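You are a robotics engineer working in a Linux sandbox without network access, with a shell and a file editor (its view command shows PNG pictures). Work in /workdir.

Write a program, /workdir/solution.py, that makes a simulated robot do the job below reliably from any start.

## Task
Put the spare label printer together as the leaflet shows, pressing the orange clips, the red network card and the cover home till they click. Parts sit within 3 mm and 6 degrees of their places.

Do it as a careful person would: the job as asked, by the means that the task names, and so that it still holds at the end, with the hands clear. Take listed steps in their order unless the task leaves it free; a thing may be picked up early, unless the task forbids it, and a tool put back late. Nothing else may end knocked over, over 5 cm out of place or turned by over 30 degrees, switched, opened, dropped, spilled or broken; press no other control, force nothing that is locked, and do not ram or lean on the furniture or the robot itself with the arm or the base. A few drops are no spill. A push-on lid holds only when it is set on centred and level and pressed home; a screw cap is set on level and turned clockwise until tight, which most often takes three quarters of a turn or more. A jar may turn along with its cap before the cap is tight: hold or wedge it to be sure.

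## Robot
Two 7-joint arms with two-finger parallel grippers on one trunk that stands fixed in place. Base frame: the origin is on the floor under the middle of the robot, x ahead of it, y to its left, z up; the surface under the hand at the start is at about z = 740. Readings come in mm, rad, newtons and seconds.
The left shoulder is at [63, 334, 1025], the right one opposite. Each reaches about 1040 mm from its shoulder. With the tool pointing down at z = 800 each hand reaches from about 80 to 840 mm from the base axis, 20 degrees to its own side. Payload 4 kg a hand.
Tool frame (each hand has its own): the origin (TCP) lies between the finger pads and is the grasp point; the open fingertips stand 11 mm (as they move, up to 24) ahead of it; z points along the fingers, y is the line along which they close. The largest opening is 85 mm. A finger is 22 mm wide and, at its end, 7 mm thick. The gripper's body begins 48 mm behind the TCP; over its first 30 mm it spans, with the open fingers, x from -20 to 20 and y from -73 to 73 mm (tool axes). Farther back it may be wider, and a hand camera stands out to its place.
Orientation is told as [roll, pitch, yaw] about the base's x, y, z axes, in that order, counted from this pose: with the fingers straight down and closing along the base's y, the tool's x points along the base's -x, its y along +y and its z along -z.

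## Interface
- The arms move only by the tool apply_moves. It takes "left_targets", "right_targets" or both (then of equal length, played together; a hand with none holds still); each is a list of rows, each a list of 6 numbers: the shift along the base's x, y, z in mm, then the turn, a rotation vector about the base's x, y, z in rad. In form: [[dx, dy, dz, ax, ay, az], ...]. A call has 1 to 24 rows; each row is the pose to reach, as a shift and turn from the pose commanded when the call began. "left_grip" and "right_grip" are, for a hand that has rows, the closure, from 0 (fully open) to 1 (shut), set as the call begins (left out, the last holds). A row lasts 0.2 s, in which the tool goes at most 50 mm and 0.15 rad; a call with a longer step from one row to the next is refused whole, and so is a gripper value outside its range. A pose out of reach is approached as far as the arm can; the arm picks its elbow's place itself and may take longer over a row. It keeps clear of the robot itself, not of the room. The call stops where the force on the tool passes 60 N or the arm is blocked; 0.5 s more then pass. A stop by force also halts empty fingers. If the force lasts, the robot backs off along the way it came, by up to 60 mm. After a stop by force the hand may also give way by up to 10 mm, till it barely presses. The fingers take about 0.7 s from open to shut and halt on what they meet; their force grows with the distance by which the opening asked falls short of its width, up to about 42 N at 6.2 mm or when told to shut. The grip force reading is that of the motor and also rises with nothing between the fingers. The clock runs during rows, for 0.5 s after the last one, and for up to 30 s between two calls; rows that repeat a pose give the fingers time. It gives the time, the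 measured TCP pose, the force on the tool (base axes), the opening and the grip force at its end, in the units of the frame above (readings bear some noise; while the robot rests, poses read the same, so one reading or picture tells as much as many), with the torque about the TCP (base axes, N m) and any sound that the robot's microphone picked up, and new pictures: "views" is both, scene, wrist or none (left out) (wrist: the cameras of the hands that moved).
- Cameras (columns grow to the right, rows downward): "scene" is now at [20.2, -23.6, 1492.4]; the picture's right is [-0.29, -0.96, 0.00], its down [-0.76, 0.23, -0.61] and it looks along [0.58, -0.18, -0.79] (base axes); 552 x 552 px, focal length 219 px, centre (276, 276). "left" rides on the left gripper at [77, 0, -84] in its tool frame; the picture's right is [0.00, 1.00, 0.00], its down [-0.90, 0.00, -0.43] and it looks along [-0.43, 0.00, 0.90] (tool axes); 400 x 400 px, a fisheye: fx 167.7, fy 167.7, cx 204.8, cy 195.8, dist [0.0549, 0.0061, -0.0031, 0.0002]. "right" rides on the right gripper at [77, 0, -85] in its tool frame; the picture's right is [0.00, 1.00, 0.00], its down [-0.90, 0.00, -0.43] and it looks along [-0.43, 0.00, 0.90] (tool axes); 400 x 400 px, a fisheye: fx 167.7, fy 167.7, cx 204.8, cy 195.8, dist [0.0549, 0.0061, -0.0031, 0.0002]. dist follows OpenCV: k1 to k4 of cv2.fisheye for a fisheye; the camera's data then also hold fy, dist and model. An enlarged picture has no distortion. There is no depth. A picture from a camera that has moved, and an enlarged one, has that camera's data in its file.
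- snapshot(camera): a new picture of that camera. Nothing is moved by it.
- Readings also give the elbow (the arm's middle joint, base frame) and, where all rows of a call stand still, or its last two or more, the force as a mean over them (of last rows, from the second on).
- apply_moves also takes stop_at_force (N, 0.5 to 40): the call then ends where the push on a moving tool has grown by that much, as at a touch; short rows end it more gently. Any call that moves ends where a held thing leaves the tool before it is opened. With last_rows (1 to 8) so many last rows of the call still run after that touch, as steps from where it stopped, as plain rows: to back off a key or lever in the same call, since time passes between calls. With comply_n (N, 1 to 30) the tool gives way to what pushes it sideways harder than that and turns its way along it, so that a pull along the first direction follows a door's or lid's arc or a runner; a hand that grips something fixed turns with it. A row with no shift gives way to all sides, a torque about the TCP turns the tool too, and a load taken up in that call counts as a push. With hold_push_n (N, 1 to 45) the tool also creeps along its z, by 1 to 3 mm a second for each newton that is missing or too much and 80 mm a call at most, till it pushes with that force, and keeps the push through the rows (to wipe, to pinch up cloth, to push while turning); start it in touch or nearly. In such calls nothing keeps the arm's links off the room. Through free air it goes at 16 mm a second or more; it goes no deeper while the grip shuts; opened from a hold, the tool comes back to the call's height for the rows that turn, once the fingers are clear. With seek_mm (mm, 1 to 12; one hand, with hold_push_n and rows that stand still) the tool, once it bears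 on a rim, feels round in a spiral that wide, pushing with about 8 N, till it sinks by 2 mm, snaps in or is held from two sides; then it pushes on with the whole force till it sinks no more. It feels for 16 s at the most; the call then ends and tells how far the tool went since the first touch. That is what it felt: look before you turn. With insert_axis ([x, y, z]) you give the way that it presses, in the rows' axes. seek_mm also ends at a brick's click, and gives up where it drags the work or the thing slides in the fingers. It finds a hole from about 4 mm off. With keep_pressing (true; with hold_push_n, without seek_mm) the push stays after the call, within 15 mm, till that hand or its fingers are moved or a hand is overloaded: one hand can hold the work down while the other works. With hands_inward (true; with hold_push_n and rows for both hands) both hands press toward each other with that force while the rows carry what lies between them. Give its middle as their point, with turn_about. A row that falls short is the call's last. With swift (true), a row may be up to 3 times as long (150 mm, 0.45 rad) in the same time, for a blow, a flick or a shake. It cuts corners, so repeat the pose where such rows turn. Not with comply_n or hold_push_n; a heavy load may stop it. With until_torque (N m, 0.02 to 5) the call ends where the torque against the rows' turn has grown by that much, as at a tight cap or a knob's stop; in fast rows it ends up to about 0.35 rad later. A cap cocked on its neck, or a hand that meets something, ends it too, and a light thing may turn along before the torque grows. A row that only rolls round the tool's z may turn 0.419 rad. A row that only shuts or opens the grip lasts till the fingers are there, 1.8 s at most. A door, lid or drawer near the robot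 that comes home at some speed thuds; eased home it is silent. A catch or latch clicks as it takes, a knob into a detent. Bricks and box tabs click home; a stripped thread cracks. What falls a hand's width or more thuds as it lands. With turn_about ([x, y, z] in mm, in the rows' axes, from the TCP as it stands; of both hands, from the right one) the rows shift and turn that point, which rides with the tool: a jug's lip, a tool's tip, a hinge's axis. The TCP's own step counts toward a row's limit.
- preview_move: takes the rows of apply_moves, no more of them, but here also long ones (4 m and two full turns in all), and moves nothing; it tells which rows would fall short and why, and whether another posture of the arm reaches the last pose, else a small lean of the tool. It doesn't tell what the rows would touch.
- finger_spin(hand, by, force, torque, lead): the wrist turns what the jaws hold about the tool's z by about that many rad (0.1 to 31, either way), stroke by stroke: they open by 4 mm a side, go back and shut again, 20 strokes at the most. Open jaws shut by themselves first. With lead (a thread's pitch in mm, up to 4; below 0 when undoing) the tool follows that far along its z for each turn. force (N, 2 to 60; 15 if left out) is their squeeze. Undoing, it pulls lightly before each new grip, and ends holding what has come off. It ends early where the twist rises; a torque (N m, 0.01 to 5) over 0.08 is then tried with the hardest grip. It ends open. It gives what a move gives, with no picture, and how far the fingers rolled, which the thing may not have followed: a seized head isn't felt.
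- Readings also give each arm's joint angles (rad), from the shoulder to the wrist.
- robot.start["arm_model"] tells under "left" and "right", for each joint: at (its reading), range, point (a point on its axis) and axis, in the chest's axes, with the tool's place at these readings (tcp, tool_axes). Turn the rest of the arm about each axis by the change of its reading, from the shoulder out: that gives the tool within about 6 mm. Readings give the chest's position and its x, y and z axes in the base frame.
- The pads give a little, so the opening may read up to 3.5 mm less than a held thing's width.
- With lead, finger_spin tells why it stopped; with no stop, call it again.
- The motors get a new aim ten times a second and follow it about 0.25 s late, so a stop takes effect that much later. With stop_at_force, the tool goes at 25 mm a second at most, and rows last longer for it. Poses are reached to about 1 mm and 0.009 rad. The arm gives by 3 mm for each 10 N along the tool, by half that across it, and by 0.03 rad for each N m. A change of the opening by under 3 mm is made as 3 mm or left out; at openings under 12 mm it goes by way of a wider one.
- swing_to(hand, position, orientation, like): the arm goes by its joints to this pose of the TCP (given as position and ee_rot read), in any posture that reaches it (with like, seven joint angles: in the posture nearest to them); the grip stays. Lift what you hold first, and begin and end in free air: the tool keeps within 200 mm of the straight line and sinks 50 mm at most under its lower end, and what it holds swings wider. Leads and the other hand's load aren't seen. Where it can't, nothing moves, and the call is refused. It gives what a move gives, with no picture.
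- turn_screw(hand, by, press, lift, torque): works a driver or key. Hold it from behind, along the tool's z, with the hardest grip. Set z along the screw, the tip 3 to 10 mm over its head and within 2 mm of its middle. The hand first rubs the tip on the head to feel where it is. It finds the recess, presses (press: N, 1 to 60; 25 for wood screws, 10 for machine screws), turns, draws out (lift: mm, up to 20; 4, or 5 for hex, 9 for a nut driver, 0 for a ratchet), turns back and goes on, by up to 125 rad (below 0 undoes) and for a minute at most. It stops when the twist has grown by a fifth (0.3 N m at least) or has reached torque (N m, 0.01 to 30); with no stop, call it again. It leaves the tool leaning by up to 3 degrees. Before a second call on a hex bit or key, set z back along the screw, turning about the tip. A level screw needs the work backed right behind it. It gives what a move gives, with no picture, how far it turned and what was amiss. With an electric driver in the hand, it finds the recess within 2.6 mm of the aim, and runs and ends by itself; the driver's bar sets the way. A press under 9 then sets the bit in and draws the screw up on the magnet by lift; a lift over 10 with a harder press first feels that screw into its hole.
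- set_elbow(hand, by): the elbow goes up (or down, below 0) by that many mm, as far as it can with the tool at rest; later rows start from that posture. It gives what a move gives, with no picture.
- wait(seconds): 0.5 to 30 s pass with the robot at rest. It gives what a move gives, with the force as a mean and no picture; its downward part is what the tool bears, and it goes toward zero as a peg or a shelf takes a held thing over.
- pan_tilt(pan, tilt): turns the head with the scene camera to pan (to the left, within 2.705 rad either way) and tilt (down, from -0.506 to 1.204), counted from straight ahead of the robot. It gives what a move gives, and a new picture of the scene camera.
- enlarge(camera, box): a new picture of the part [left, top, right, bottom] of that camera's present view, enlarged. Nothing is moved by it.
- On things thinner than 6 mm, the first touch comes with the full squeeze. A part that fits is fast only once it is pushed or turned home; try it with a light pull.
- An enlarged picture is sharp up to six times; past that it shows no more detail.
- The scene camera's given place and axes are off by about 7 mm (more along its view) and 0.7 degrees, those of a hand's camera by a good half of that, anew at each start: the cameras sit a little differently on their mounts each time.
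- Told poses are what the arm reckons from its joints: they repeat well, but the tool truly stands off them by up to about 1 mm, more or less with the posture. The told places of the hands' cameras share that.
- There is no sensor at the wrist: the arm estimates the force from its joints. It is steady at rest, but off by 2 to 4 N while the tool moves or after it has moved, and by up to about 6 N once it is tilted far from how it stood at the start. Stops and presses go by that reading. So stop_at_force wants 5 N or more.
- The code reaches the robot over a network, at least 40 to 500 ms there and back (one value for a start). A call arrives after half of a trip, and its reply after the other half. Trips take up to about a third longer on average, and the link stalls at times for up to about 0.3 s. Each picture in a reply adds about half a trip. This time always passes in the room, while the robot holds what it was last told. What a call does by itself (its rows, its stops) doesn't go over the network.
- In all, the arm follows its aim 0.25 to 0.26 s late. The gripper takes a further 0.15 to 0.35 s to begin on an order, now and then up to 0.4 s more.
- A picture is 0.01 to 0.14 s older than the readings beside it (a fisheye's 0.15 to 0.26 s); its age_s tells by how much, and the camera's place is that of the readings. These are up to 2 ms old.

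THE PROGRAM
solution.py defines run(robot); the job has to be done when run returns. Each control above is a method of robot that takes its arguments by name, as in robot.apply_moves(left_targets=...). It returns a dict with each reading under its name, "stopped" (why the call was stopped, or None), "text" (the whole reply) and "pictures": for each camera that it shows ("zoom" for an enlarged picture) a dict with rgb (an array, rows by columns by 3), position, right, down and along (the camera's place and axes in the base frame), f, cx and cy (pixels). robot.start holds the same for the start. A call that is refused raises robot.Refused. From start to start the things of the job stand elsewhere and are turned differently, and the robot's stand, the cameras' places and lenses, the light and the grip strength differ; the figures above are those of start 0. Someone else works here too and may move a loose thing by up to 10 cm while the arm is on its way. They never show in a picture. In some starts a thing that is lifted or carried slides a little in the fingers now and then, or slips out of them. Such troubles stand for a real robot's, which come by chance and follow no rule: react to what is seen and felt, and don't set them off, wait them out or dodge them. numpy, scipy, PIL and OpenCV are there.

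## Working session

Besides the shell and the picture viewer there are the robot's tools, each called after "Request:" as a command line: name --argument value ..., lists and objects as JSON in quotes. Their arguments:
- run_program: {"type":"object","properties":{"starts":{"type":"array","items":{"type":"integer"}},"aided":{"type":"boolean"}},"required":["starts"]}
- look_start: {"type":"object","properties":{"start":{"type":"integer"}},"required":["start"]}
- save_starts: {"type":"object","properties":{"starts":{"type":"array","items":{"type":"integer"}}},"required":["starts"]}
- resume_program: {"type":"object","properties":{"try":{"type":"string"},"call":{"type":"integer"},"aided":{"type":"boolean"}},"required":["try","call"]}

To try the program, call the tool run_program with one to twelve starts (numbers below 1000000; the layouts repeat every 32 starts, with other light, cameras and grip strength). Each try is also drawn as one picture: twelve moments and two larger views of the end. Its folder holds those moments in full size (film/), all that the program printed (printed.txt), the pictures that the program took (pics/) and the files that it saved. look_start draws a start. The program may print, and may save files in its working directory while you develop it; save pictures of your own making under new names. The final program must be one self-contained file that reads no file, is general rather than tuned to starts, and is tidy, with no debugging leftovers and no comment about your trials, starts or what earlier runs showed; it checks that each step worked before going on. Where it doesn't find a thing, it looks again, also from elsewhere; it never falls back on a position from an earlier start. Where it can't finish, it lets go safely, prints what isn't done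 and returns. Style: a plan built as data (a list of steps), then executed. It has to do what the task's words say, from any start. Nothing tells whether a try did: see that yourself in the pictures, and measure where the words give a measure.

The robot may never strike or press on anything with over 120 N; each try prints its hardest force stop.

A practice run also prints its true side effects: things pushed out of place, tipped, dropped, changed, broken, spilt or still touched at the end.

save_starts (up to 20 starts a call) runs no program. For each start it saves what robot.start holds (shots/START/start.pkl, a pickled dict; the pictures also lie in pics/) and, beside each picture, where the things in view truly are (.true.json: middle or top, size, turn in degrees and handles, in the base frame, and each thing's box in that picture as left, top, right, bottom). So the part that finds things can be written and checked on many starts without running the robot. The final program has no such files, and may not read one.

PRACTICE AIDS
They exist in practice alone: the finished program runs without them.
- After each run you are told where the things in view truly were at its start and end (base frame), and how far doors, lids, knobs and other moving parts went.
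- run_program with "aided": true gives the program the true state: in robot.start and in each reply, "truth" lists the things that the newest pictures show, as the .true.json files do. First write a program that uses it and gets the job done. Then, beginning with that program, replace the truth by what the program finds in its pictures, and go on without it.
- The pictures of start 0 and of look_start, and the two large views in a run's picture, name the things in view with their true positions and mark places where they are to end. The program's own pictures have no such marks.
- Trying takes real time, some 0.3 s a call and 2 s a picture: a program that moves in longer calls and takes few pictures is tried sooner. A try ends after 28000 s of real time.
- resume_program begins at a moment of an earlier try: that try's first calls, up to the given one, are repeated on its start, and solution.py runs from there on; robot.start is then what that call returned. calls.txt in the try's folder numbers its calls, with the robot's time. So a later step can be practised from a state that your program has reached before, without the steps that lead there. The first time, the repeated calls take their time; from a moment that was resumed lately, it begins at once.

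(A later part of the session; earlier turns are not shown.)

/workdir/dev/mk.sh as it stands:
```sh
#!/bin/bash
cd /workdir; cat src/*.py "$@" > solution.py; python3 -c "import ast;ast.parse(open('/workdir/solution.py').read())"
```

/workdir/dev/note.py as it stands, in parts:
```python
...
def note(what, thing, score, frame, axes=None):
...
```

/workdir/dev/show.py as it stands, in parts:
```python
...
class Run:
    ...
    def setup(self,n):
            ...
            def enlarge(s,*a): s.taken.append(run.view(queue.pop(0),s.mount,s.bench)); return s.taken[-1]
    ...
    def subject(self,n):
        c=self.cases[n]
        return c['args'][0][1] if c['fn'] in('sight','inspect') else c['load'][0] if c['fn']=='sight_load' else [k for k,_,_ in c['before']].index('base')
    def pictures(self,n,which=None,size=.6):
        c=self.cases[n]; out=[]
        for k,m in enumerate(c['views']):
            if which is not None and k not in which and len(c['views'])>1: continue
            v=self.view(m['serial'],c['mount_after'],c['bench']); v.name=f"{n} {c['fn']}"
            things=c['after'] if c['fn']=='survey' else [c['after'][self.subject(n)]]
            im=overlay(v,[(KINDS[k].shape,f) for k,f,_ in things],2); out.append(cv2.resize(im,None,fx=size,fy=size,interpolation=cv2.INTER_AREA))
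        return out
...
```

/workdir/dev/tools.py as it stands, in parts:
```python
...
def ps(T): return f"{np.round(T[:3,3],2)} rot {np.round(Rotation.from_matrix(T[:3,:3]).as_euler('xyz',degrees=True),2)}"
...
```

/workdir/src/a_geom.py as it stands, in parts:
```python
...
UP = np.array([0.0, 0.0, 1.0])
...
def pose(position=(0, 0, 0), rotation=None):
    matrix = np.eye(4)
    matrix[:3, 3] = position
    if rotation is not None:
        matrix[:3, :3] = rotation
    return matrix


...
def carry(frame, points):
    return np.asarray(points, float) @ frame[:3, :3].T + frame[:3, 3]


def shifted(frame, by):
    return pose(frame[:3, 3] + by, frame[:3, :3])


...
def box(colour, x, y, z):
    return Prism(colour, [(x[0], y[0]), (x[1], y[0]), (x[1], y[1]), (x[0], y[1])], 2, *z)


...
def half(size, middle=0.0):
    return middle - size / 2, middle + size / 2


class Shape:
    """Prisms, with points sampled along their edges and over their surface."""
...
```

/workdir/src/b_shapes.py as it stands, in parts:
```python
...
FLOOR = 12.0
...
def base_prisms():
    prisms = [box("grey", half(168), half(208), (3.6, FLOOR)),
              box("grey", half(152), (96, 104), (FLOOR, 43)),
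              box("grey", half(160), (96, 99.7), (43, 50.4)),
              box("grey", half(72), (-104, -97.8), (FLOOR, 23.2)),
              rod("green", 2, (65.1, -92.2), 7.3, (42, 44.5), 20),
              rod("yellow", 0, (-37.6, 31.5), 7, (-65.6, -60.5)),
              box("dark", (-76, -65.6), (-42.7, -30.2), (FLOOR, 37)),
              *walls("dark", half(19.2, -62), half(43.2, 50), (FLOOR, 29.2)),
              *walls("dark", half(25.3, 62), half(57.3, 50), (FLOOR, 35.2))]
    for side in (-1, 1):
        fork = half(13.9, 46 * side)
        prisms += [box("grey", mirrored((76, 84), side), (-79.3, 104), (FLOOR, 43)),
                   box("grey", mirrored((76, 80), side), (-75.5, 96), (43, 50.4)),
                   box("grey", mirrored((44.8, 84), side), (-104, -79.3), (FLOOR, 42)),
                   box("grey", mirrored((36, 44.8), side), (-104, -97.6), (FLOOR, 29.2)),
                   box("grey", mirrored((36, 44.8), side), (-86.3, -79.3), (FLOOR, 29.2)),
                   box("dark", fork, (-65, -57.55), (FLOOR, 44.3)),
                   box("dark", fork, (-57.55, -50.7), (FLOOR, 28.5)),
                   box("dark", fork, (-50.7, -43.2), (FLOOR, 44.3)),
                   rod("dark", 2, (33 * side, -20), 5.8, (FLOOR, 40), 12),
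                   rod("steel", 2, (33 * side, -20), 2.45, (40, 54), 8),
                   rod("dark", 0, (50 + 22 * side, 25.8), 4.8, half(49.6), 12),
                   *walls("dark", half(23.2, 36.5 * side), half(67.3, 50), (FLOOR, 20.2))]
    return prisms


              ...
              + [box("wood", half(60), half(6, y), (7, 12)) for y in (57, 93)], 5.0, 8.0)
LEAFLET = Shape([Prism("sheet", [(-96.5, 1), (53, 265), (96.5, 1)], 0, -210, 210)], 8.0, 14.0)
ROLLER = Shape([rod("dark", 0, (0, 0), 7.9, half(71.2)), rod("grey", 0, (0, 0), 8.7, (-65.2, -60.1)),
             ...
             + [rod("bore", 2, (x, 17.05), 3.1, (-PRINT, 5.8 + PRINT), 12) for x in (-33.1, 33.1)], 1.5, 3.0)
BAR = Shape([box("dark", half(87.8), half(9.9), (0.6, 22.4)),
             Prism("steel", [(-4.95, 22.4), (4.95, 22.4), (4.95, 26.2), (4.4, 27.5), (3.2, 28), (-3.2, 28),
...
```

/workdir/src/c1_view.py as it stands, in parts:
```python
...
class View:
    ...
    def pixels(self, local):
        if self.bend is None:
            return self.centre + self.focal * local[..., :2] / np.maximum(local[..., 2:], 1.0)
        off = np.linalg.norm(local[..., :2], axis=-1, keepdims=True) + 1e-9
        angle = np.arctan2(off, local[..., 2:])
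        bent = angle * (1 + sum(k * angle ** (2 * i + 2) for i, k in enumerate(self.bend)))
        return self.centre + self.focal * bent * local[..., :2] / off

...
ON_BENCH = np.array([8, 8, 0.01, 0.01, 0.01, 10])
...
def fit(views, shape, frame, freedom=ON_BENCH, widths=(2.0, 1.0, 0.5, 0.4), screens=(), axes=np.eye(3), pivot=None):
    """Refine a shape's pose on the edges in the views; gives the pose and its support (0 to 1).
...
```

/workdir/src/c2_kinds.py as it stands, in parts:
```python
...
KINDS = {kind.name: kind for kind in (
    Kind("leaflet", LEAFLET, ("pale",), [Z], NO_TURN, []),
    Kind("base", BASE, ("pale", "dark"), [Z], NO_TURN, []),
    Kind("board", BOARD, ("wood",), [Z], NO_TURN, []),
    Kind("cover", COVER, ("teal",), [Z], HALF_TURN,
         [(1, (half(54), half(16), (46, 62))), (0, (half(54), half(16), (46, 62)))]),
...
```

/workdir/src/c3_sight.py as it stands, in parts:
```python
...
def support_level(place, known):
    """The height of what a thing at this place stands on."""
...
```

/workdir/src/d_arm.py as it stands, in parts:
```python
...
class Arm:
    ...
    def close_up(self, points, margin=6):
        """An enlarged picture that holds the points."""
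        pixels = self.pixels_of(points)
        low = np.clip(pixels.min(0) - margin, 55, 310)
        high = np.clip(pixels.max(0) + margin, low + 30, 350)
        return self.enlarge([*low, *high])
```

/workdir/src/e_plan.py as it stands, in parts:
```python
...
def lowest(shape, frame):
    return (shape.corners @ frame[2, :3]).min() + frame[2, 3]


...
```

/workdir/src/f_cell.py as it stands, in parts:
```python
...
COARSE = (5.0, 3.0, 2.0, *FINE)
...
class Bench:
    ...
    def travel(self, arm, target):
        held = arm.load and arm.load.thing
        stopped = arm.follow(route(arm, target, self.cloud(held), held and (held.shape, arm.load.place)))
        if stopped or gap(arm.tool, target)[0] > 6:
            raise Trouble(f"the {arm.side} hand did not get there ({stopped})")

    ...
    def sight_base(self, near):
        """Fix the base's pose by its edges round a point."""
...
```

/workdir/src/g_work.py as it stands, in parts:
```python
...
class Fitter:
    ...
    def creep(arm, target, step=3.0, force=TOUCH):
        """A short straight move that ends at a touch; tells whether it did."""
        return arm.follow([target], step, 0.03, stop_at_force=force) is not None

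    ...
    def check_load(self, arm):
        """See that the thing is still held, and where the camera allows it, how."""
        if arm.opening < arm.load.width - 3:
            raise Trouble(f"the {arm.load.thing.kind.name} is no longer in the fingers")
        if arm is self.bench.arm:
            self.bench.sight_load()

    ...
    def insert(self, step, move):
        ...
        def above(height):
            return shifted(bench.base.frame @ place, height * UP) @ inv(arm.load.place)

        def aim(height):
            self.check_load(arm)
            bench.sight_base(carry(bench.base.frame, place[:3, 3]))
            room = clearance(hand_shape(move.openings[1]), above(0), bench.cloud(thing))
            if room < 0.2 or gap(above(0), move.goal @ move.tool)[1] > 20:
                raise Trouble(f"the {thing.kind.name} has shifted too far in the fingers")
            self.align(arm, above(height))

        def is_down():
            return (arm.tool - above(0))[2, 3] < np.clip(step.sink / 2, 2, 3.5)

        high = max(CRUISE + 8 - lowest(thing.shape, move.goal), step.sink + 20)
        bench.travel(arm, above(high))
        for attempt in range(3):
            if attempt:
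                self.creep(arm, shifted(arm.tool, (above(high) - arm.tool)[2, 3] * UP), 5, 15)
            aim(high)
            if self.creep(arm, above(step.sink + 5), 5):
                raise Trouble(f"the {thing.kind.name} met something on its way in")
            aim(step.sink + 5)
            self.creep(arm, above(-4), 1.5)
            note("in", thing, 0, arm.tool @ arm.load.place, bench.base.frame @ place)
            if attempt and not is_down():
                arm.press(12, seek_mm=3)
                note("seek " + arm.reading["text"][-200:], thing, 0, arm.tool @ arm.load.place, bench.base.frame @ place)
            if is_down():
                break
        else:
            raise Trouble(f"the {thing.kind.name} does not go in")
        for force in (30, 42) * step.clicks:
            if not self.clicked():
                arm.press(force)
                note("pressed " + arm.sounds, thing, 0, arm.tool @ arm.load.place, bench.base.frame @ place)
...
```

```bash
cd /workdir; cut -c1-170 runs/018_start0/log.txt | grep -v " base base\|round base\|  find "; echo; cut -c1-170 runs/018_start2/log.txt | grep -v "  find " | sed -n 12,50p
```

```text
    1 calibrate base 0.66 d [-0.7, -1.1, 0.0] a [-0.0, 0.0, 1.0]
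    1 survey: [] 14 24174
platen roller direct right 10.9 16.0 (34, 26)
    2 sight roller 0.83 d [-1.5, -0.3, 0.1] a [0.0, -0.0, -0.1]
    3 sight roller 0.81 d [0.1, -0.1, 0.0] a [-0.0, -0.0, 0.0]
    4 load 0.71 0.72 roller 0.71 d [0.2, -0.1, 0.0] a [0.0, -0.1, -0.1]
    5 load 0.74 0.75 roller 0.74 d [-0.1, -0.0, -0.0] a [-0.0, -0.2, 0.1]
    7 load 0.66 0.66 roller 0.66 d [0.0, 0.1, 0.0] a [-0.0, -0.0, -0.1]
    8 in roller 0.00 d [-0.2, -0.1, -0.1] a [0.1, -0.3, 0.1]
    9 check 0.63 roller 0.63 d [0.3, 0.0, 0.3] a [0.8, -0.1, -0.0]
left clip direct right 2.7 20.0 (38, 30)
   10 sight clip 0.69 d [-1.6, 0.6, -5.4] a [-0.7, -0.1, -0.7]
left clip direct right 3.7 20.0 (38, 30)
   11 sight clip 0.87 d [-0.1, -0.1, -0.0] a [0.0, -0.0, 0.1]
   12 sight clip 0.86 d [-0.1, 0.1, 0.0] a [0.0, -0.0, 0.0]
   13 load 0.78 0.80 clip 0.78 d [-0.2, -0.1, 0.0] a [0.0, -0.2, -0.0]
   14 load 0.82 0.84 clip 0.82 d [-0.1, -0.2, 0.0] a [-0.0, -0.1, 0.1]
   16 load 0.83 0.83 clip 0.83 d [0.0, 0.0, -0.0] a [-0.0, -0.1, 0.2]
   17 in clip 0.00 d [-0.0, 0.3, 2.1] a [-0.2, 0.2, 0.3]
   18 load 0.85 0.86 clip 0.85 d [0.0, -0.1, -0.0] a [-0.0, -0.1, 0.1]
   20 load 0.84 0.84 clip 0.84 d [0.1, -0.1, -0.0] a [-0.0, -0.1, 0.1]
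   21 in clip 0.00 d [0.0, -0.1, 1.8] a [-0.0, 0.2, 0.0]
      ! apply_moves 347.9 snap None
   21 pressed snap clip 0.00 d [0.4, 0.3, -2.6] a [-0.2, 0.1, -0.0]
   22 check 0.63 clip 0.63 d [0.2, 0.1, -1.1] a [-0.1, 0.8, 0.0]
right clip direct right 2.5 20.0 (32, 30)
   23 sight clip 0.49 d [-0.7, 0.5, -0.0] a [0.0, 0.0, 0.7]
   24 sight clip 0.44 d [-0.1, 0.7, -6.2] a [-16.1, 0.2, 0.1]
right clip direct right 5.6 20.0 (32, 30)
   25 sight clip 0.63 d [0.2, -0.2, -0.0] a [0.0, 0.0, -0.0]
   26 sight clip 0.53 d [-0.1, 0.1, 0.0] a [0.0, 0.0, -0.1]
   27 load 0.43 0.51 clip 0.45 d [0.2, -0.2, -2.4] a [0.0, 7.0, -0.0]
   28 load 0.57 0.57 clip 0.57 d [0.1, 0.1, -0.0] a [-0.0, -0.2, 0.0]
   30 load 0.57 0.58 clip 0.57 d [0.2, -0.1, -0.0] a [0.0, -0.2, -0.0]
   31 in clip 0.00 d [-0.3, -0.8, 9.7] a [-0.1, -0.1, -0.1]
   32 load 0.56 0.57 clip 0.56 d [-0.0, -0.0, -0.0] a [0.0, -0.2, 0.0]
   34 load 0.56 0.57 clip 0.56 d [0.0, -0.0, -0.0] a [0.0, -0.1, 0.0]
   35 in clip 0.00 d [-0.0, -0.6, 9.8] a [-0.1, 0.3, 0.1]
      ! apply_moves 482.2 None stopped in row 12 (right hand): it sank and bears again, or is held from two sides; the commanded pose is now the measured one
   35 seek .0, 0.0], [0.0, 1.0, 0.0], [0.0, 0.0, 1.0]]
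head pan, tilt: [-0.3, 0.913]
stopped in row 12 (right hand): it sank and bears again, or is held from two sides; the commanded pose is now the measured one clip 0.00 d [-0.0, -1.1, 3.1] a [1.2, 0.4, 
   36 load 0.57 0.56 clip 0.57 d [-0.1, -0.0, 0.0] a [0.0, 0.0, 0.1]
   38 load 0.57 0.57 clip 0.57 d [0.2, -0.1, -0.0] a [0.0, -0.0, 0.0]
   39 in clip 0.00 d [0.2, -0.9, 9.5] a [-0.1, -0.1, -0.2]
      ! apply_moves 515.0 None stopped in row 12 (right hand): it sank and bears again, or is held from two sides; the commanded pose is now the measured one
   39 seek .0, 0.0], [0.0, 1.0, 0.0], [0.0, 0.0, 1.0]]
head pan, tilt: [-0.3, 0.913]
stopped in row 12 (right hand): it sank and bears again, or is held from two sides; the commanded pose is now the measured one clip 0.00 d [-2.4, -1.4, 2.4] a [-0.6, 1.0,
right clip: the clip does not go in
   39 down clip 0.00 d [0.2, 0.3, 2.9] a [-0.0, -0.0, -0.2]
   40 calibrate base 0.64 d [2.9, -1.1, -0.0] a [0.0, 0.0, 0.4]
   40 survey: [('clip', [500, -523, 745], [0.03, -0.04, 1.0])] 14 21390
right clip direct right 3.0 20.0 (38, 30)
   41 sight clip 0.74 d [0.5, -0.1, -0.0] a [-0.0, 0.0, -0.7]
   42 sight clip 0.71 d [-0.1, -0.0, 0.0] a [0.0, -0.0, 0.0]
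   43 load 0.75 0.81 clip 0.75 d [0.2, -0.3, 0.0] a [-0.0, -0.1, 0.3]
   44 load 0.77 0.80 clip 0.77 d [0.2, 0.1, 0.0] a [-0.0, -0.0, 0.2]
   46 load 0.81 0.82 clip 0.81 d [0.1, -0.0, 0.0] a [-0.0, -0.0, 0.2]
   47 in clip 0.00 d [0.4, -0.4, 0.2] a [-0.1, 0.0, 0.2]
      ! apply_moves 733.0 snap None
   47 pressed snap clip 0.00 d [0.5, -0.4, -1.2] a [-0.5, 0.4, 0.3]
   48 check 0.67 clip 0.67 d [-0.1, 0.3, -1.6] a [-0.1, 1.3, 0.6]
print head via right 6.3 44.0 (62, 54)
   49 sight head 0.71 d [1.0, -2.0, -3.8] a [-0.3, 0.1, 0.1]
   50 sight head 0.84 d [-0.1, 0.1, 0.0] a [0.0, 0.0, -0.0]
   51 load 0.66 0.81 head 0.72 d [-1.2, 0.3, 1.8] a [-0.0, -0.6, -0.0]
   52 load 0.78 0.80 head 0.78 d [0.0, -0.3, -0.0] a [0.0, 0.2, 0.1]
   52 down head 0.00 d [-0.0, 0.1, -4.2] a [-0.1, 0.1, -0.2]
print head direct right 2.7 16.0 (34, 26)
   53 sight head 0.69 d [-0.3, 2.4, -4.8] a [-0.2, -0.1, -0.4]
print head direct right 2.7 16.0 (34, 26)
   54 sight head 0.86 d [-0.4, 0.0, 0.0] a [-0.0, 0.0, 0.0]
   55 sight head 0.82 d [0.1, -0.1, -0.0] a [-0.0, 0.0, -0.0]
   56 load 0.68 0.70 head 0.68 d [0.4, 0.3, 0.0] a [0.0, 0.1, 0.3]
   57 load 0.66 0.68 head 0.66 d [-0.2, -0.4, 0.0] a [0.0, 0.1, 0.1]
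   59 load 0.68 0.68 head 0.68 d [-0.0, -0.1, 0.0] a [0.0, 0.1, -0.1]
   60 in head 0.00 d [-0.1, 0.1, -0.2] a [-0.0, -0.2, 0.1]
   61 check 0.74 head 0.74 d [0.3, -0.0, 0.1] a [2.2, -0.0, 0.0]
peel bar direct right 2.0 10.0 (28, 20)
   62 sight bar 0.54 d [1.1, 0.3, -0.0] a [-0.0, 0.0, 0.2]
   63 sight bar 0.56 d [-0.0, 0.1, -0.0] a [-0.0, 0.0, -0.0]
   64 load 0.67 0.79 bar 0.70 d [-1.0, 0.3, 4.0] a [-0.0, 0.7, -0.3]
   65 load 0.81 0.81 bar 0.81 d [-0.2, -0.5, 0.0] a [0.0, 0.0, 0.1]
   67 load 0.83 0.83 bar 0.83 d [-0.0, 0.1, -0.0] a [-0.0, -0.1, 0.0]
   68 in bar 0.00 d [-0.1, 0.3, -0.5] a [-0.1, -0.5, -0.0]
   69 check 0.75 bar 0.74 d [0.8, -0.1, -1.0] a [-0.3, -0.2, -0.1]
label roll direct right 1.5 52.0 (70, 62)
   70 sight roll 0.88 d [-1.4, -0.3, 0.3] a [-0.0, 0.0, -0.4]
   71 sight roll 0.91 d [0.1, -0.1, 0.1] a [-0.0, 0.0, -0.0]
   72 load 0.66 0.77 roll 0.69 d [-0.6, -0.0, -0.8] a [-0.0, 0.5, 0.1]
   73 load 0.71 0.71 roll 0.71 d [0.3, 0.1, -0.0] a [0.0, 0.0, -0.0]
   75 load 0.76 0.76 roll 0.76 d [-0.0, -0.0, -0.0] a [0.0, 0.0, -0.1]
   76 in roll 0.00 d [0.4, -0.3, -0.1] a [-0.1, 0.3, 0.4]
   77 check 0.68 roll 0.67 d [-0.0, -0.2, -0.0] a [0.1, -0.0, 0.0]
left guide direct right 6.0 60.0 (78, 65)
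   78 sight guide 0.66 d [0.9, -1.1, -3.7] a [0.1, -0.5, 0.5]
   79 sight guide 0.80 d [0.2, 0.1, -0.0] a [-0.0, -0.0, -0.1]
   80 load 0.87 0.88 guide 0.87 d [0.1, 0.3, 0.0] a [-0.0, -0.4, -0.1]
   81 load 0.85 0.87 guide 0.85 d [0.1, -0.2, 0.0] a [0.0, 0.0, -0.0]
   83 load 0.80 0.83 guide 0.80 d [0.1, -0.0, 0.0] a [0.0, 0.1, -0.0]
   84 in guide 0.00 d [0.4, 0.1, 0.2] a [0.3, 0.0, 0.0]
   85 check 0.81 guide 0.81 d [0.4, -0.4, -0.5] a [0.0, 0.4, 0.2]
right guide via right 6.0 60.0 (72, 70)
   86 sight guide 0.63 d [-0.8, 0.1, -3.1] a [-0.1, -0.1, -0.5]
   87 sight guide 0.81 d [-0.1, -0.0, 0.0] a [0.0, -0.0, 0.1]
   88 load 0.69 0.73 guide 0.69 d [0.2, -0.1, 0.1] a [0.0, -0.4, -0.1]
   89 load 0.71 0.76 guide 0.71 d [0.3, 0.2, 0.1] a [0.0, -0.3, -0.1]
   89 down guide 0.00 d [0.5, 0.9, -3.4] a [0.1, -0.1, -0.1]
right guide direct right 5.9 60.0 (78, 65)
   90 sight guide 0.70 d [3.0, 1.1, -3.2] a [-0.0, -0.7, -0.1]
   91 sight guide 0.78 d [-0.2, -0.2, 0.0] a [0.0, -0.0, 0.0]
   92 load 0.83 0.85 guide 0.83 d [0.6, -0.1, 0.1] a [0.0, -0.5, 0.1]
   93 load 0.87 0.90 guide 0.87 d [-0.0, 0.2, 0.0] a [-0.1, 0.1, -0.1]
   95 load 0.84 0.87 guide 0.84 d [0.0, 0.1, 0.0] a [-0.0, -0.1, 0.0]
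   96 in guide 0.00 d [0.0, -0.0, 0.4] a [-0.1, -0.1, -0.1]
   97 check 0.81 guide 0.81 d [0.2, 0.5, -0.8] a [-0.3, 0.2, -0.2]
network card via right 8.2 36.0 (54, 46)
   98 sight card 0.71 d [-3.1, 0.9, -1.7] a [0.2, 0.9, 0.2]
   99 sight card 0.89 d [-0.0, -0.1, 0.1] a [-0.0, -0.0, -0.0]
  100 load 0.71 0.78 card 0.71 d [0.8, 0.0, 0.0] a [-0.0, 0.0, 0.0]
  101 load 0.66 0.72 card 0.66 d [-0.0, -0.3, 0.0] a [0.0, -0.1, -0.0]
  101 down card 0.00 d [0.9, 0.0, -0.9] a [-0.0, 0.5, -0.3]
network card direct right 2.1 36.0 (54, 46)
  102 sight card 0.49 d [4.8, 1.4, -0.0] a [0.0, -0.0, -0.2]
network card direct right 2.1 36.0 (54, 46)
  103 sight card 0.67 d [-0.2, -0.7, -4.6] a [-0.0, -0.8, -0.2]
  104 sight card 0.85 d [-0.1, -0.0, 0.0] a [-0.0, -0.0, -0.0]
  105 load 0.70 0.74 card 0.70 d [0.1, -0.1, 0.0] a [0.1, -0.0, -0.0]
  106 load 0.75 0.70 card 0.75 d [0.4, -0.3, 0.0] a [-0.1, -0.2, -0.1]
  108 load 0.58 0.60 card 0.58 d [-0.0, -0.1, 0.0] a [-0.1, 0.2, -0.0]
  109 in card 0.00 d [0.6, -0.2, 2.8] a [-0.2, 0.0, -0.1]
      ! apply_moves 1548.3 snap None
  109 pressed snap card 0.00 d [0.7, -0.4, -1.4] a [-0.0, -0.1, 0.0]
  110 check 0.66 card 0.66 d [0.4, -0.2, -0.2] a [-0.5, 0.8, 0.3]
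battery via right 8.7 55.5 (74, 66)
  111 sight battery 0.28 d [-7.5, 1.0, -2.3] a [-1.1, -0.2, -4.5]
battery: the battery is not where it was
  112 calibrate base 0.68 d [0.0, -0.1, 0.0] a [0.0, -0.0, 0.0]
  112 survey: [('battery', [225, -216, 800], [-0.5, 0.67, -0.55])] 14 21207
battery via right 9.7 18.0 (36, 28)
  113 sight battery 0.27 d [-4.3, 3.9, -6.9] a [-3.5, -2.9, 2.3]
battery: the battery is not where it was
  114 calibrate base 0.67 d [-0.0, -0.0, 0.0] a [0.0, -0.0, 0.0]
  114 survey: [('battery', [393, -429, 768], [-0.0, 0.0, 1.0])] 14 20365
battery direct right 2.1 50.0 (68, 60)
  115 sight battery 0.64 d [-1.1, 0.3, -4.4] a [-0.1, 0.3, 0.1]
  116 sight battery 0.78 d [-0.2, 0.1, -0.0] a [0.0, 0.0, -0.0]
  117 load 0.83 0.83 battery 0.83 d [-0.2, 0.1, 0.0] a [-0.0, -0.4, -0.1]
  118 load 0.86 0.87 battery 0.86 d [-0.2, 0.2, -0.0] a [-0.0, 0.0, 0.0]
  120 load 0.84 0.84 battery 0.84 d [-0.1, -0.1, -0.0] a [0.0, -0.0, -0.1]
  121 in battery 0.00 d [-0.3, 0.2, -0.5] a [-0.3, 0.2, -0.1]
  122 check 0.69 battery 0.67 d [-0.4, 0.2, -1.1] a [0.5, 1.0, -0.6]
cover direct right 2.1 16.0 (34, 26)
  123 sight cover 0.62 d [1.5, -0.2, -0.0] a [-0.0, 0.0, 0.1]
  124 sight cover 0.60 d [-0.0, -0.1, -0.0] a [-0.0, 0.0, -0.0]
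  125 load 0.60 0.61 cover 0.60 d [-0.0, -0.2, 0.1] a [0.2, 0.1, 0.1]
  126 load 0.76 0.77 cover 0.76 d [0.0, 0.1, 0.0] a [-0.0, -0.0, -0.1]
cover: the printer is not where it was

    9 round base 0.64 d [-1.5, -0.2, -0.3] a [-0.0, 0.0, 0.1]
    9 check 0.64 roller 0.64 d [0.6, -0.5, -0.8] a [0.6, 0.3, -0.1]
left clip direct right 2.4 29.0 (47, 39)
   10 sight clip 0.64 d [-3.3, -0.3, -6.2] a [0.5, 0.2, 179.7]
left clip direct right 3.6 29.0 (47, 39)
   11 sight clip 0.80 d [-0.1, -0.0, 0.0] a [0.0, 0.0, 0.3]
   12 sight clip 0.82 d [0.3, -0.0, -0.0] a [0.0, -0.0, 0.0]
   13 load 0.80 0.82 clip 0.80 d [-0.1, -0.1, 0.0] a [0.0, -0.2, -0.0]
   14 load 0.79 0.81 clip 0.79 d [-0.3, 0.1, 0.0] a [-0.0, -0.2, 0.0]
   15 base base 0.70 d [0.1, 0.4, -0.1] a [0.0, -0.0, -0.0]
   16 load 0.82 0.83 clip 0.82 d [0.2, -0.2, 0.0] a [0.0, -0.1, -0.0]
   17 base base 0.70 d [0.3, -0.2, -0.0] a [0.0, -0.0, 0.0]
   17 in clip 0.00 d [0.1, -0.1, 2.4] a [-0.2, 0.4, 0.3]
   18 load 0.79 0.80 clip 0.79 d [-0.1, -0.0, 0.0] a [-0.0, -0.2, -0.0]
   19 base base 0.70 d [-0.2, -0.2, -0.1] a [0.0, -0.0, -0.0]
   20 load 0.83 0.83 clip 0.83 d [-0.1, -0.1, 0.0] a [0.0, -0.1, -0.0]
   21 base base 0.71 d [0.1, 0.2, 0.2] a [0.0, -0.0, 0.0]
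   21 in clip 0.00 d [-0.1, 0.6, 2.5] a [0.2, -0.0, 0.2]
      ! apply_moves 372.4 None stopped in row 12 (right hand): it sank and bears again, or is held from two sides; the commanded pose is now the measured one
   21 seek , 0.0], [0.0, 1.0, 0.0], [0.0, 0.0, 1.0]]
head pan, tilt: [-0.457, 0.953]
stopped in row 12 (right hand): it sank and bears again, or is held from two sides; the commanded pose is now the measured one clip 0.00 d [3.7, -4.0, -1.7] a [-1.3, -0.0
      ! apply_moves 375.7 snap None
   21 pressed snap clip 0.00 d [3.6, -4.1, -3.3] a [-1.2, -0.2, 1.6]
   22 round base 0.65 d [1.3, -3.2, 0.1] a [-0.0, 0.0, 1.2]
   22 check 0.57 clip 0.57 d [0.0, 0.2, -0.4] a [0.1, -1.1, -0.2]
right clip direct right 2.4 29.0 (47, 39)
   23 sight clip 0.61 d [-1.7, -1.8, -6.4] a [-0.7, -0.4, -177.5]
right clip direct right 3.7 29.0 (47, 39)
   24 sight clip 0.76 d [0.4, -0.1, -0.0] a [0.0, 0.0, 0.0]
   25 sight clip 0.66 d [-0.2, 0.0, 0.0] a [-0.0, -0.0, -0.0]
   26 load 0.66 0.71 clip 0.66 d [-1.0, -0.0, -0.0] a [0.0, -0.1, -0.1]
   27 load 0.75 0.78 clip 0.75 d [-0.2, -0.5, -0.0] a [0.0, 0.0, 0.1]
   28 base base 0.70 d [0.3, 1.0, -0.1] a [-0.0, 0.0, -0.0]
   29 load 0.75 0.79 clip 0.75 d [0.3, -0.0, 0.0] a [-0.0, 0.1, -0.0]
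   30 base base 0.65 d [0.0, -0.7, -0.1] a [-0.0, 0.0, -0.0]
   30 in clip 0.00 d [0.2, -0.1, 2.0] a [0.1, -0.0, -0.3]
   30 pressed  clip 0.00 d [1.0, 0.7, -1.6] a [0.3, 0.2, -0.3]
   30 pressed  clip 0.00 d [0.9, 1.1, -9.7] a [-0.1, -0.0, -0.4]
```

```bash
cd /workdir; export OMP_NUM_THREADS=1 OPENBLAS_NUM_THREADS=1; cat > /tmp/a.py <<'E'
__name__='x'
exec(open('/workdir/dev/show.py').read())
r=Run('018_start0')
print([(k,round(lowest(KINDS[k].shape,f),1)) for k,f,_ in r.cases[1]['after']]); print(ps(r.cases[1]['mount_after']))
for n in (10,49,53,78,115):
    b,(t,vs)=r.setup(n); v=b.arm.enlarge(); print(n,t.kind.name,ps(t.frame),support_level(t.middle,b.things))
    for dz in (0,-2,-4,-6):
        f,s=fit([v],t.shape,shifted(t.frame,dz*UP),ON_BENCH,COARSE); print('   ',dz,round(s,2),ps(f))
    print('  after',ps(r.cases[n]['after'][r.subject(n)][1]))
E
python3 /tmp/a.py
```

```text
[('base', np.float64(740.0)), ('leaflet', np.float64(740.0)), ('board', np.float64(740.0)), ('cover', np.float64(735.3)), ('roll', np.float64(744.4)), ('guide', np.float64(740.0)), ('guide', np.float64(740.0)), ('card', np.float64(740.0)), ('head', np.float64(740.0)), ('clip', np.float64(740.0)), ('clip', np.float64(740.0)), ('roller', np.float64(744.7)), ('battery', np.float64(767.9)), ('bar', np.float64(740.0))]
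[-0.25 -2.17  6.03] rot [0.01 0.32 0.07]
10 clip [ 392.32 -298.6   740.  ] rot [ 0.   -0.   78.89] 740.0
    0 0.65 [ 393.24 -300.34  740.  ] rot [ 0.   -0.   78.03]
    -2 0.75 [ 392.63 -300.26  738.  ] rot [ 0.   -0.   78.15]
    -4 0.85 [ 391.96 -300.17  736.  ] rot [ 0.   -0.   78.22]
    -6 0.89 [ 391.21 -300.06  734.  ] rot [ 0.   -0.   78.24]
  after [ 391.57 -300.11  734.62] rot [-7.400e-01 -6.000e-02  7.823e+01]
49 head [811.61  18.18 740.04] rot [  0.     0.   132.06] 740.0
    0 0.61 [812.38  19.57 740.04] rot [  0.    0.  132.2]
    -2 0.81 [812.29  20.12 738.04] rot [  0.     0.   132.15]
    -4 0.9 [812.45  20.28 736.04] rot [  0.     0.   132.15]
    -6 0.78 [812.73  20.34 734.04] rot [  0.     0.   132.19]
  after [812.45  20.27 736.29] rot [-2.6000e-01  7.0000e-02  1.3214e+02]
53 head [350.    80.   740.05] rot [ 0.  0. 30.] 740.0
    0 0.59 [349.47  82.66 740.05] rot [ 0.    0.   29.71]
    -2 0.7 [349.13  82.4  738.05] rot [ 0.   -0.   29.57]
    -4 0.87 [348.75  82.07 736.05] rot [-0.   -0.   29.56]
    -6 0.85 [348.17  81.68 734.05] rot [-0.    0.   29.62]
  after [348.53  81.89 735.23] rot [-0.23 -0.07 29.59]
78 guide [662.5   36.47 739.99] rot [  -0.     -0.   -111.63] 740.0
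    0 0.46 [662.54  37.31 739.99] rot [  -0.     -0.   -111.53]
    -2 0.6 [661.56  36.66 737.99] rot [  -0.     -0.   -111.59]
    -4 0.78 [661.18  36.02 735.99] rot [  -0.    -0.  -111.2]
    -6 0.73 [660.81  35.28 733.99] rot [  -0.     -0.   -111.19]
  after [661.14  35.84 736.26] rot [ 8.0000e-02 -4.9000e-01 -1.1115e+02]
115 battery [ 393.19 -429.45  740.  ] rot [ 0.    0.   35.96] 740.0
    0 0.61 [ 394.16 -429.29  740.  ] rot [ 0.    0.   36.14]
    -2 0.69 [ 393.18 -429.42  738.  ] rot [0.000e+00 1.000e-02 3.612e+01]
    -4 0.81 [ 392.37 -429.74  736.  ] rot [0.000e+00 1.000e-02 3.607e+01]
    -6 0.81 [ 391.65 -430.18  734.  ] rot [ 0.    0.   36.05]
  after [ 392.06 -430.01  735.63] rot [-0.09  0.34 36.09]
```

```bash
cd /workdir; cat > dev/sub.py <<'E'
def sub(f,a,b,c=1):
    s=open('/workdir/src/'+f).read(); assert a in s,(f,a); open('/workdir/src/'+f,'w').write(s.replace(a,b,c))
def cut(f,a,z,new):
    s=open('/workdir/src/'+f).read(); i=s.index(a); j=s.index(z,i) if z else len(s); open('/workdir/src/'+f,'w').write(s[:i]+new+s[j:])
E
python3 - <<'E'
exec(open('dev/sub.py').read())
sub('b_shapes.py','prisms = [box("grey", half(168), half(208), (3.6, FLOOR)),','prisms = [box("grey", half(100), half(140), (0, 3.6)),\n              box("grey", half(168), half(208), (3.6, FLOOR)),')
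sub('b_shapes.py','BAR = Shape([box("dark", half(87.8), half(9.9), (0.6, 22.4)),','BAR = Shape([box("dark", half(80), half(5), (0, 0.6)), box("dark", half(87.8), half(9.9), (0.6, 22.4)),')
sub('b_shapes.py','[(-96.5, 1), (53, 265), (96.5, 1)]','[(-96.5, 0), (53, 265), (96.5, 0)]')
sub('d_arm.py','low = np.clip(pixels.min(0) - margin, 55, 310)','low = np.clip(pixels.min(0) - margin, 35, 310)')
sub('g_work.py','''        def aim(height):
            self.check_load(arm)
            bench.sight_base(carry(bench.base.frame, place[:3, 3]))
            room =''','''        def aim(height):
            self.check_load(arm)
            if not aside:
                bench.sight_base(carry(bench.base.frame, place[:3, 3]))
            room =''')
sub('g_work.py','''        bench.travel(arm, above(high))
        for attempt in range(3):
            if attempt:
                self.creep(arm, shifted(arm.tool, (above(high) - arm.tool)[2, 3] * UP), 5, 15)
''','''        aside = 75 * (thing.kind.name == "cover")
        for attempt in range(3):
            if attempt:
                self.creep(arm, shifted(arm.tool, (above(high) - arm.tool)[2, 3] * UP), 5, 15)
            if aside:
                bench.travel(arm, above(high) @ pose(-aside * X))
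                self.check_load(arm)
                bench.sight_base(carry(above(0), [aside, 0, 80]))
            if aside or not attempt:
                bench.travel(arm, above(high))
''')
sub('g_work.py','note("seek " + arm.reading["text"][-200:], ','note("seek", ')
E
dev/mk.sh dev/note.py
```

```text
(no output)
```

Request:
run_program --starts '[0,2]' --aided true

```text
start 0: the program ran to its end; ended at 1706 s after 852 calls; force stops 0; side effects: none; picture: runs/019_start0/film.png
truly, at the start (base frame, mm): spare printer base middle [616.0, -301.0, 767.0], turned -89.0 degrees; platen roller middle [529.0, -85.0, 757.0], turned -5.0 degrees; print head middle [811.0, 19.0, 751.0], turned 132.0 degrees; peel bar middle [398.0, -81.0, 754.0], turned 47.0 degrees; narrow label roll middle [703.0, -102.0, 777.0], turned -5.0 degrees; roll guide middle [661.0, 36.0, 767.0], turned -111.0 degrees; roll guide middle [685.0, 171.0, 767.0], turned -169.0 degrees; battery pack middle [392.0, -430.0, 768.0], turned 36.0 degrees; bearing clip middle [391.0, -300.0, 748.0], turned -101.0 degrees; bearing clip middle [667.0, -425.0, 748.0], turned -133.0 degrees; network card middle [537.0, 105.0, 746.0], turned 92.0 degrees; spare printer cover middle [687.0, -580.0, 771.0], turned 175.0 degrees; thumb nut middle [515.0, 178.0, 748.0], turned 90.0 degrees; thumb nut middle [573.0, 178.0, 748.0], turned 90.0 degrees; thumb nut middle [515.0, 238.0, 748.0], turned 90.0 degrees; thumb nut middle [573.0, 238.0, 748.0], turned 90.0 degrees
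truly, at the end (base frame, mm): spare printer base middle [616.0, -301.0, 767.0], turned -89.0 degrees; platen roller middle [562.0, -300.0, 772.0], turned 1.0 degrees; print head middle [579.0, -303.0, 791.0], turned -89.0 degrees; peel bar middle [524.0, -303.0, 766.0], turned -89.0 degrees; narrow label roll middle [666.0, -301.0, 792.0], turned 1.0 degrees; roll guide middle [666.0, -263.0, 779.0], turned 91.0 degrees; roll guide middle [667.0, -336.0, 779.0], turned -89.0 degrees; battery pack middle [668.0, -362.0, 780.0], turned 91.0 degrees; bearing clip middle [561.0, -256.0, 789.0], turned -89.0 degrees; network card middle [665.0, -238.0, 778.0], turned 91.0 degrees; spare printer cover middle [628.0, -301.0, 816.0], turned 91.0 degrees; thumb nut middle [515.0, 238.0, 748.0], turned 90.0 degrees; guide rail middle [640.0, 355.0, 756.0], turned 0.0 degrees; thumb nut middle [573.0, 238.0, 748.0], turned 90.0 degrees; guide rail middle [640.0, 303.0, 756.0], turned 0.0 degrees; thumb nut middle [515.0, 178.0, 748.0], turned 90.0 degrees
peel bar: the bar has shifted too far in the fingers
The printer is put together. [611 s real, 491 in calls]

start 2: the program ran to its end; ended at 1529 s after 734 calls; force stops 0; side effects: none; picture: runs/019_start2/film.png
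truly, at the start (base frame, mm): spare printer base middle [602.0, -287.0, 767.0], turned -91.0 degrees; platen roller middle [516.0, -99.0, 757.0], turned 1.0 degrees; print head middle [414.0, -326.0, 751.0], turned 7.0 degrees; peel bar middle [430.0, -48.0, 754.0], turned 29.0 degrees; narrow label roll middle [691.0, -99.0, 777.0], turned 1.0 degrees; roll guide middle [376.0, 52.0, 767.0], turned -48.0 degrees; roll guide middle [819.0, -12.0, 767.0], turned -174.0 degrees; battery pack middle [756.0, -446.0, 768.0], turned 106.0 degrees; bearing clip middle [749.0, -286.0, 748.0], turned 157.0 degrees; bearing clip middle [576.0, -412.0, 748.0], turned 72.0 degrees; network card middle [726.0, 59.0, 746.0], turned 106.0 degrees; spare printer cover middle [612.0, -648.0, 771.0], turned -146.0 degrees; thumb nut middle [515.0, 178.0, 748.0], turned 90.0 degrees; thumb nut middle [573.0, 178.0, 748.0], turned 90.0 degrees; thumb nut middle [515.0, 238.0, 748.0], turned 90.0 degrees; parts board middle [617.0, -100.0, 746.0], turned -89.0 degrees
truly, at the end (base frame, mm): spare printer base middle [603.0, -287.0, 767.0], turned -91.0 degrees; platen roller middle [549.0, -284.0, 772.0], turned -1.0 degrees; print head middle [566.0, -287.0, 791.0], turned -91.0 degrees; peel bar middle [511.0, -285.0, 766.0], turned -91.0 degrees; narrow label roll middle [653.0, -288.0, 792.0], turned -1.0 degrees; roll guide middle [653.0, -251.0, 779.0], turned 89.0 degrees; roll guide middle [652.0, -324.0, 779.0], turned -91.0 degrees; battery pack middle [652.0, -350.0, 780.0], turned 89.0 degrees; bearing clip middle [549.0, -240.0, 789.0], turned 89.0 degrees; network card middle [654.0, -226.0, 778.0], turned -91.0 degrees; spare printer cover middle [615.0, -287.0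, 816.0], turned 89.0 degrees; thumb nut middle [515.0, 238.0, 748.0], turned 90.0 degrees; guide rail middle [640.0, 355.0, 756.0], turned 0.0 degrees; thumb nut middle [573.0, 238.0, 748.0], turned 90.0 degrees; guide rail middle [640.0, 303.0, 756.0], turned 0.0 degrees; thumb nut middle [515.0, 178.0, 748.0], turned 90.0 degrees
The printer is put together. [522 s real, 442 in calls]
```

```bash
cd /workdir; cut -c1-150 runs/019_start0/log.txt | grep -v " base base\|round base" | awk '/ load /{ if ($4-$3<0.1 && $3>0.6) next } / sight /{ if ($4>0.7) next} {print}'; echo; tail -22 runs/019_start2/log.txt | cut -c1-150
```

```text
    1 calibrate base 0.67 d [1.3, 0.4, 0.0] a [-0.0, 0.0, -0.0]
      find leaflet [0.62]
      find board [0.45]
      find cover [0.52]
      find roll [0.76]
      find guide [0.76, 0.55]
      find card [0.71]
      find head [0.59]
      find clip [0.51, 0.45]
      find roller [0.56, 0.09]
      find battery [0.49, 0.05, 0.03, 0.03, 0.02, 0.01, 0.01, 0.01]
      find bar [0.38, 0.08, 0.07, 0.07, 0.06, 0.04, 0.03, 0.02, 0.02]
    1 survey: [] 14 22358
platen roller direct right 3.9 16.0 (34, 26)
    8 in roller 0.00 d [0.1, 0.1, 0.0] a [-0.2, 0.0, -0.2]
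    9 check 0.63 roller 0.63 d [0.3, 0.3, 0.2] a [0.9, 0.1, -0.4]
left clip direct right 2.8 20.0 (38, 30)
   12 load 0.71 0.84 clip 0.75 d [-1.4, 0.3, 2.5] a [-0.0, -0.6, -0.1]
   16 in clip 0.00 d [-0.4, 0.5, 2.4] a [-0.0, 0.1, 0.1]
   20 in clip 0.00 d [-0.1, 0.5, 1.7] a [0.2, -0.0, -0.0]
   20 pressed  clip 0.00 d [0.2, -0.5, -4.2] a [-0.4, 0.1, -0.0]
      ! apply_moves 325.9 snap None
   20 pressed snap clip 0.00 d [-0.1, -0.6, -5.4] a [-0.3, -0.0, -0.1]
   21 check 0.64 clip 0.61 d [-0.0, -0.0, -0.6] a [0.1, 0.7, -0.4]
right clip direct right 3.0 20.0 (32, 30)
   22 sight clip 0.64 d [-0.4, 0.1, -0.0] a [0.0, 0.0, 0.5]
   23 sight clip 0.62 d [-0.1, -0.1, -0.0] a [0.0, 0.0, -0.0]
   28 in clip 0.00 d [0.1, -0.3, 0.5] a [0.4, -0.1, -0.2]
      ! apply_moves 422.9 snap None
   28 pressed snap clip 0.00 d [0.4, -0.3, -0.6] a [0.1, -0.1, -0.2]
   29 check 0.65 clip 0.65 d [0.0, -0.0, -0.9] a [0.1, 1.2, 0.3]
print head via right 6.3 44.0 (62, 54)
   32 load 0.70 0.82 head 0.73 d [-0.7, 0.2, 1.7] a [-0.0, -0.2, -0.1]
   33 down head 0.00 d [0.1, 1.0, -1.0] a [-0.2, -0.1, 0.4]
print head direct right 2.7 16.0 (34, 26)
   37 load 0.60 0.67 head 0.60 d [-0.0, -0.3, 0.0] a [0.0, 0.1, 0.2]
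   40 in head 0.00 d [0.5, -0.1, 0.8] a [-0.2, 0.0, 0.0]
   41 check 0.74 head 0.74 d [0.5, -0.3, -0.1] a [1.9, -0.2, 0.2]
peel bar direct right 2.0 10.0 (28, 20)
   42 sight bar 0.54 d [-0.5, 0.7, -9.0] a [1.9, 1.0, 0.0]
peel bar direct right 2.0 10.0 (28, 20)
   43 sight bar 0.68 d [-0.5, -0.0, -0.0] a [0.0, -0.0, -0.1]
   44 sight bar 0.64 d [-0.2, 0.1, -0.0] a [0.0, -0.0, -0.1]
   45 load 0.64 0.78 bar 0.69 d [0.9, 0.3, -7.6] a [-0.0, 0.2, 0.1]
peel bar: the bar has shifted too far in the fingers
   47 down bar 0.00 d [-0.2, -0.4, -1.0] a [-0.0, 0.1, -0.1]
   48 calibrate base 0.64 d [0.1, 0.1, 0.0] a [0.0, 0.0, -0.0]
      find bar [0.36, 0.09, 0.08, 0.07, 0.07, 0.05, 0.02, 0.02, 0.01]
      find bar [0.36, 0.13, 0.09, 0.08, 0.07, 0.07, 0.07, 0.03, 0.02, 0.01]
      find bar [0.36, 0.13, 0.09, 0.08, 0.07, 0.07, 0.07, 0.05, 0.03, 0.02, 0.01]
      find bar [0.36, 0.34, 0.23, 0.14, 0.13, 0.09, 0.08, 0.07, 0.07, 0.07, 0.05, 0.05, 0.03, 0.02, 0.01]
   48 survey: [('bar', [471, -581, 754], [0.0, 0.0, 1.0])] 14 21936
peel bar direct right 2.0 10.0 (28, 20)
   49 sight bar 0.60 d [-0.4, -0.1, -0.0] a [0.0, -0.0, 0.2]
   50 sight bar 0.60 d [-0.0, 0.1, -0.0] a [0.0, -0.0, 0.0]
   55 in bar 0.00 d [-0.5, -0.1, 0.2] a [0.0, 0.3, 0.0]
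   56 check 0.72 bar 0.72 d [0.7, -0.1, 0.1] a [-0.5, -0.0, 0.1]
label roll direct right 1.5 52.0 (70, 62)
   63 in roll 0.00 d [0.3, -0.4, 0.2] a [-0.2, -0.1, -0.2]
   64 check 0.70 roll 0.70 d [-0.0, -0.5, 0.2] a [-0.2, -0.0, -0.0]
left guide direct right 5.9 60.0 (78, 65)
   71 in guide 0.00 d [0.0, -0.7, -0.6] a [-0.2, 0.3, 0.3]
   72 check 0.81 guide 0.81 d [0.3, -0.1, 0.5] a [0.0, 0.4, 0.1]
right guide via right 5.9 60.0 (72, 70)
   76 down guide 0.00 d [0.2, -0.3, 0.1] a [-0.0, -0.2, 0.2]
right guide direct right 5.9 60.0 (78, 65)
   83 in guide 0.00 d [-0.1, 0.5, 0.5] a [0.0, 0.1, -0.1]
   84 check 0.75 guide 0.75 d [-0.4, 0.1, -0.2] a [-0.2, 0.5, -0.1]
network card via right 8.2 36.0 (54, 46)
   88 load 0.58 0.73 card 0.65 d [-1.7, -0.4, 2.3] a [-0.0, -0.6, -0.2]
   88 down card 0.00 d [0.5, 0.2, -1.3] a [-0.1, 0.2, -0.1]
network card direct right 2.1 36.0 (54, 46)
   89 sight card 0.67 d [1.7, 0.4, -0.0] a [0.0, 0.0, -0.1]
   90 sight card 0.66 d [-0.0, 0.1, -0.0] a [0.0, 0.0, -0.1]
   91 load 0.63 0.75 card 0.67 d [-1.4, -0.0, 2.2] a [0.0, -0.3, -0.0]
   95 in card 0.00 d [-0.5, -0.1, 13.1] a [-0.0, -0.2, -0.3]
   99 in card 0.00 d [-0.4, -0.8, 13.8] a [-0.0, -0.0, -0.3]
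      ! apply_moves 1456.4 snap stopped in row 12 (right hand): it sank and bears again, or is held from two sides; the commanded pose is now the meas
   99 seek card 0.00 d [-0.9, -0.0, -1.9] a [-0.5, -0.0, -0.3]
  100 check 0.67 card 0.67 d [-0.3, 0.4, -0.7] a [-0.1, 0.7, 0.5]
battery direct right 2.1 50.0 (68, 60)
  107 in battery 0.00 d [-0.1, -0.4, 0.4] a [0.1, -0.2, 0.1]
  108 check 0.72 battery 0.70 d [1.2, -0.2, 0.5] a [0.6, -1.4, -0.4]
cover direct right 2.0 16.0 (34, 26)
  109 sight cover 0.61 d [0.0, -0.1, -0.0] a [0.0, -0.0, -0.1]
  110 sight cover 0.58 d [-0.1, -0.0, -0.0] a [0.0, -0.0, 0.0]
  111 load 0.47 0.61 cover 0.54 d [-0.5, 0.1, 1.3] a [0.2, -0.4, -0.1]
  112 load 0.58 0.59 cover 0.58 d [0.1, -0.2, -0.1] a [-0.1, 0.0, -0.1]
  114 load 0.58 0.59 cover 0.58 d [0.0, 0.1, -0.0] a [-0.1, 0.0, -0.1]
  115 load 0.59 0.60 cover 0.59 d [0.0, -0.1, -0.0] a [-0.0, 0.0, 0.1]
  115 in cover 0.00 d [0.2, -0.3, 1.3] a [-0.2, -0.2, -0.2]
      ! apply_moves 1660.5 snap None
  115 pressed snap cover 0.00 d [-0.2, -0.3, -0.1] a [0.1, -0.2, -0.1]
  116 check 0.69 cover 0.69 d [0.0, -0.3, 0.2] a [-0.1, -0.0, -0.1]
The printer is put together.

   92 load 0.68 0.72 battery 0.68 d [-0.1, -0.3, 0.1] a [-0.0, -1.1, -0.1]
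   93 load 0.72 0.75 battery 0.72 d [-0.0, 0.1, 0.0] a [-0.1, -0.1, -0.1]
   94 base base 0.70 d [-0.1, -0.2, 0.1] a [-0.0, 0.0, 0.0]
   95 load 0.69 0.71 battery 0.69 d [0.2, -0.2, 0.0] a [-0.0, 0.5, -0.1]
   96 base base 0.65 d [0.2, 0.2, -0.0] a [-0.0, 0.0, -0.0]
   96 in battery 0.00 d [-0.1, -0.7, 0.7] a [0.2, 0.3, 0.1]
   97 round base 0.70 d [-0.3, -0.2, 0.0] a [-0.0, 0.0, 0.0]
   97 check 0.70 battery 0.69 d [0.4, -0.4, 0.2] a [-0.1, -0.5, -0.2]
cover direct right 2.0 16.0 (34, 26)
   98 sight cover 0.63 d [0.1, 0.3, -0.0] a [0.0, -0.0, -0.0]
   99 sight cover 0.60 d [0.1, -0.0, -0.0] a [0.0, -0.0, 0.0]
  100 load 0.59 0.66 cover 0.59 d [-0.1, 0.3, 0.9] a [-0.0, 0.3, 0.1]
  101 load 0.59 0.59 cover 0.59 d [0.0, -0.2, 0.0] a [-0.0, -0.2, -0.1]
  102 base base 0.64 d [0.3, 0.1, 0.0] a [-0.0, -0.0, -0.0]
  103 load 0.58 0.58 cover 0.58 d [-0.2, 0.1, -0.0] a [-0.0, -0.1, -0.1]
  104 load 0.36 0.60 cover 0.54 d [0.0, -0.3, 2.6] a [0.1, 0.1, -0.0]
  104 in cover 0.00 d [-0.0, 0.4, 1.4] a [0.0, -0.1, -0.1]
      ! apply_moves 1482.2 snap None
  104 pressed snap cover 0.00 d [-0.1, 0.2, 0.3] a [0.2, 0.1, 0.2]
  105 round base 0.79 d [-0.3, -0.3, -0.1] a [0.0, 0.0, -0.1]
  105 check 0.64 cover 0.64 d [0.0, 0.3, -0.0] a [-0.0, -0.1, 0.2]
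The printer is put together.
```

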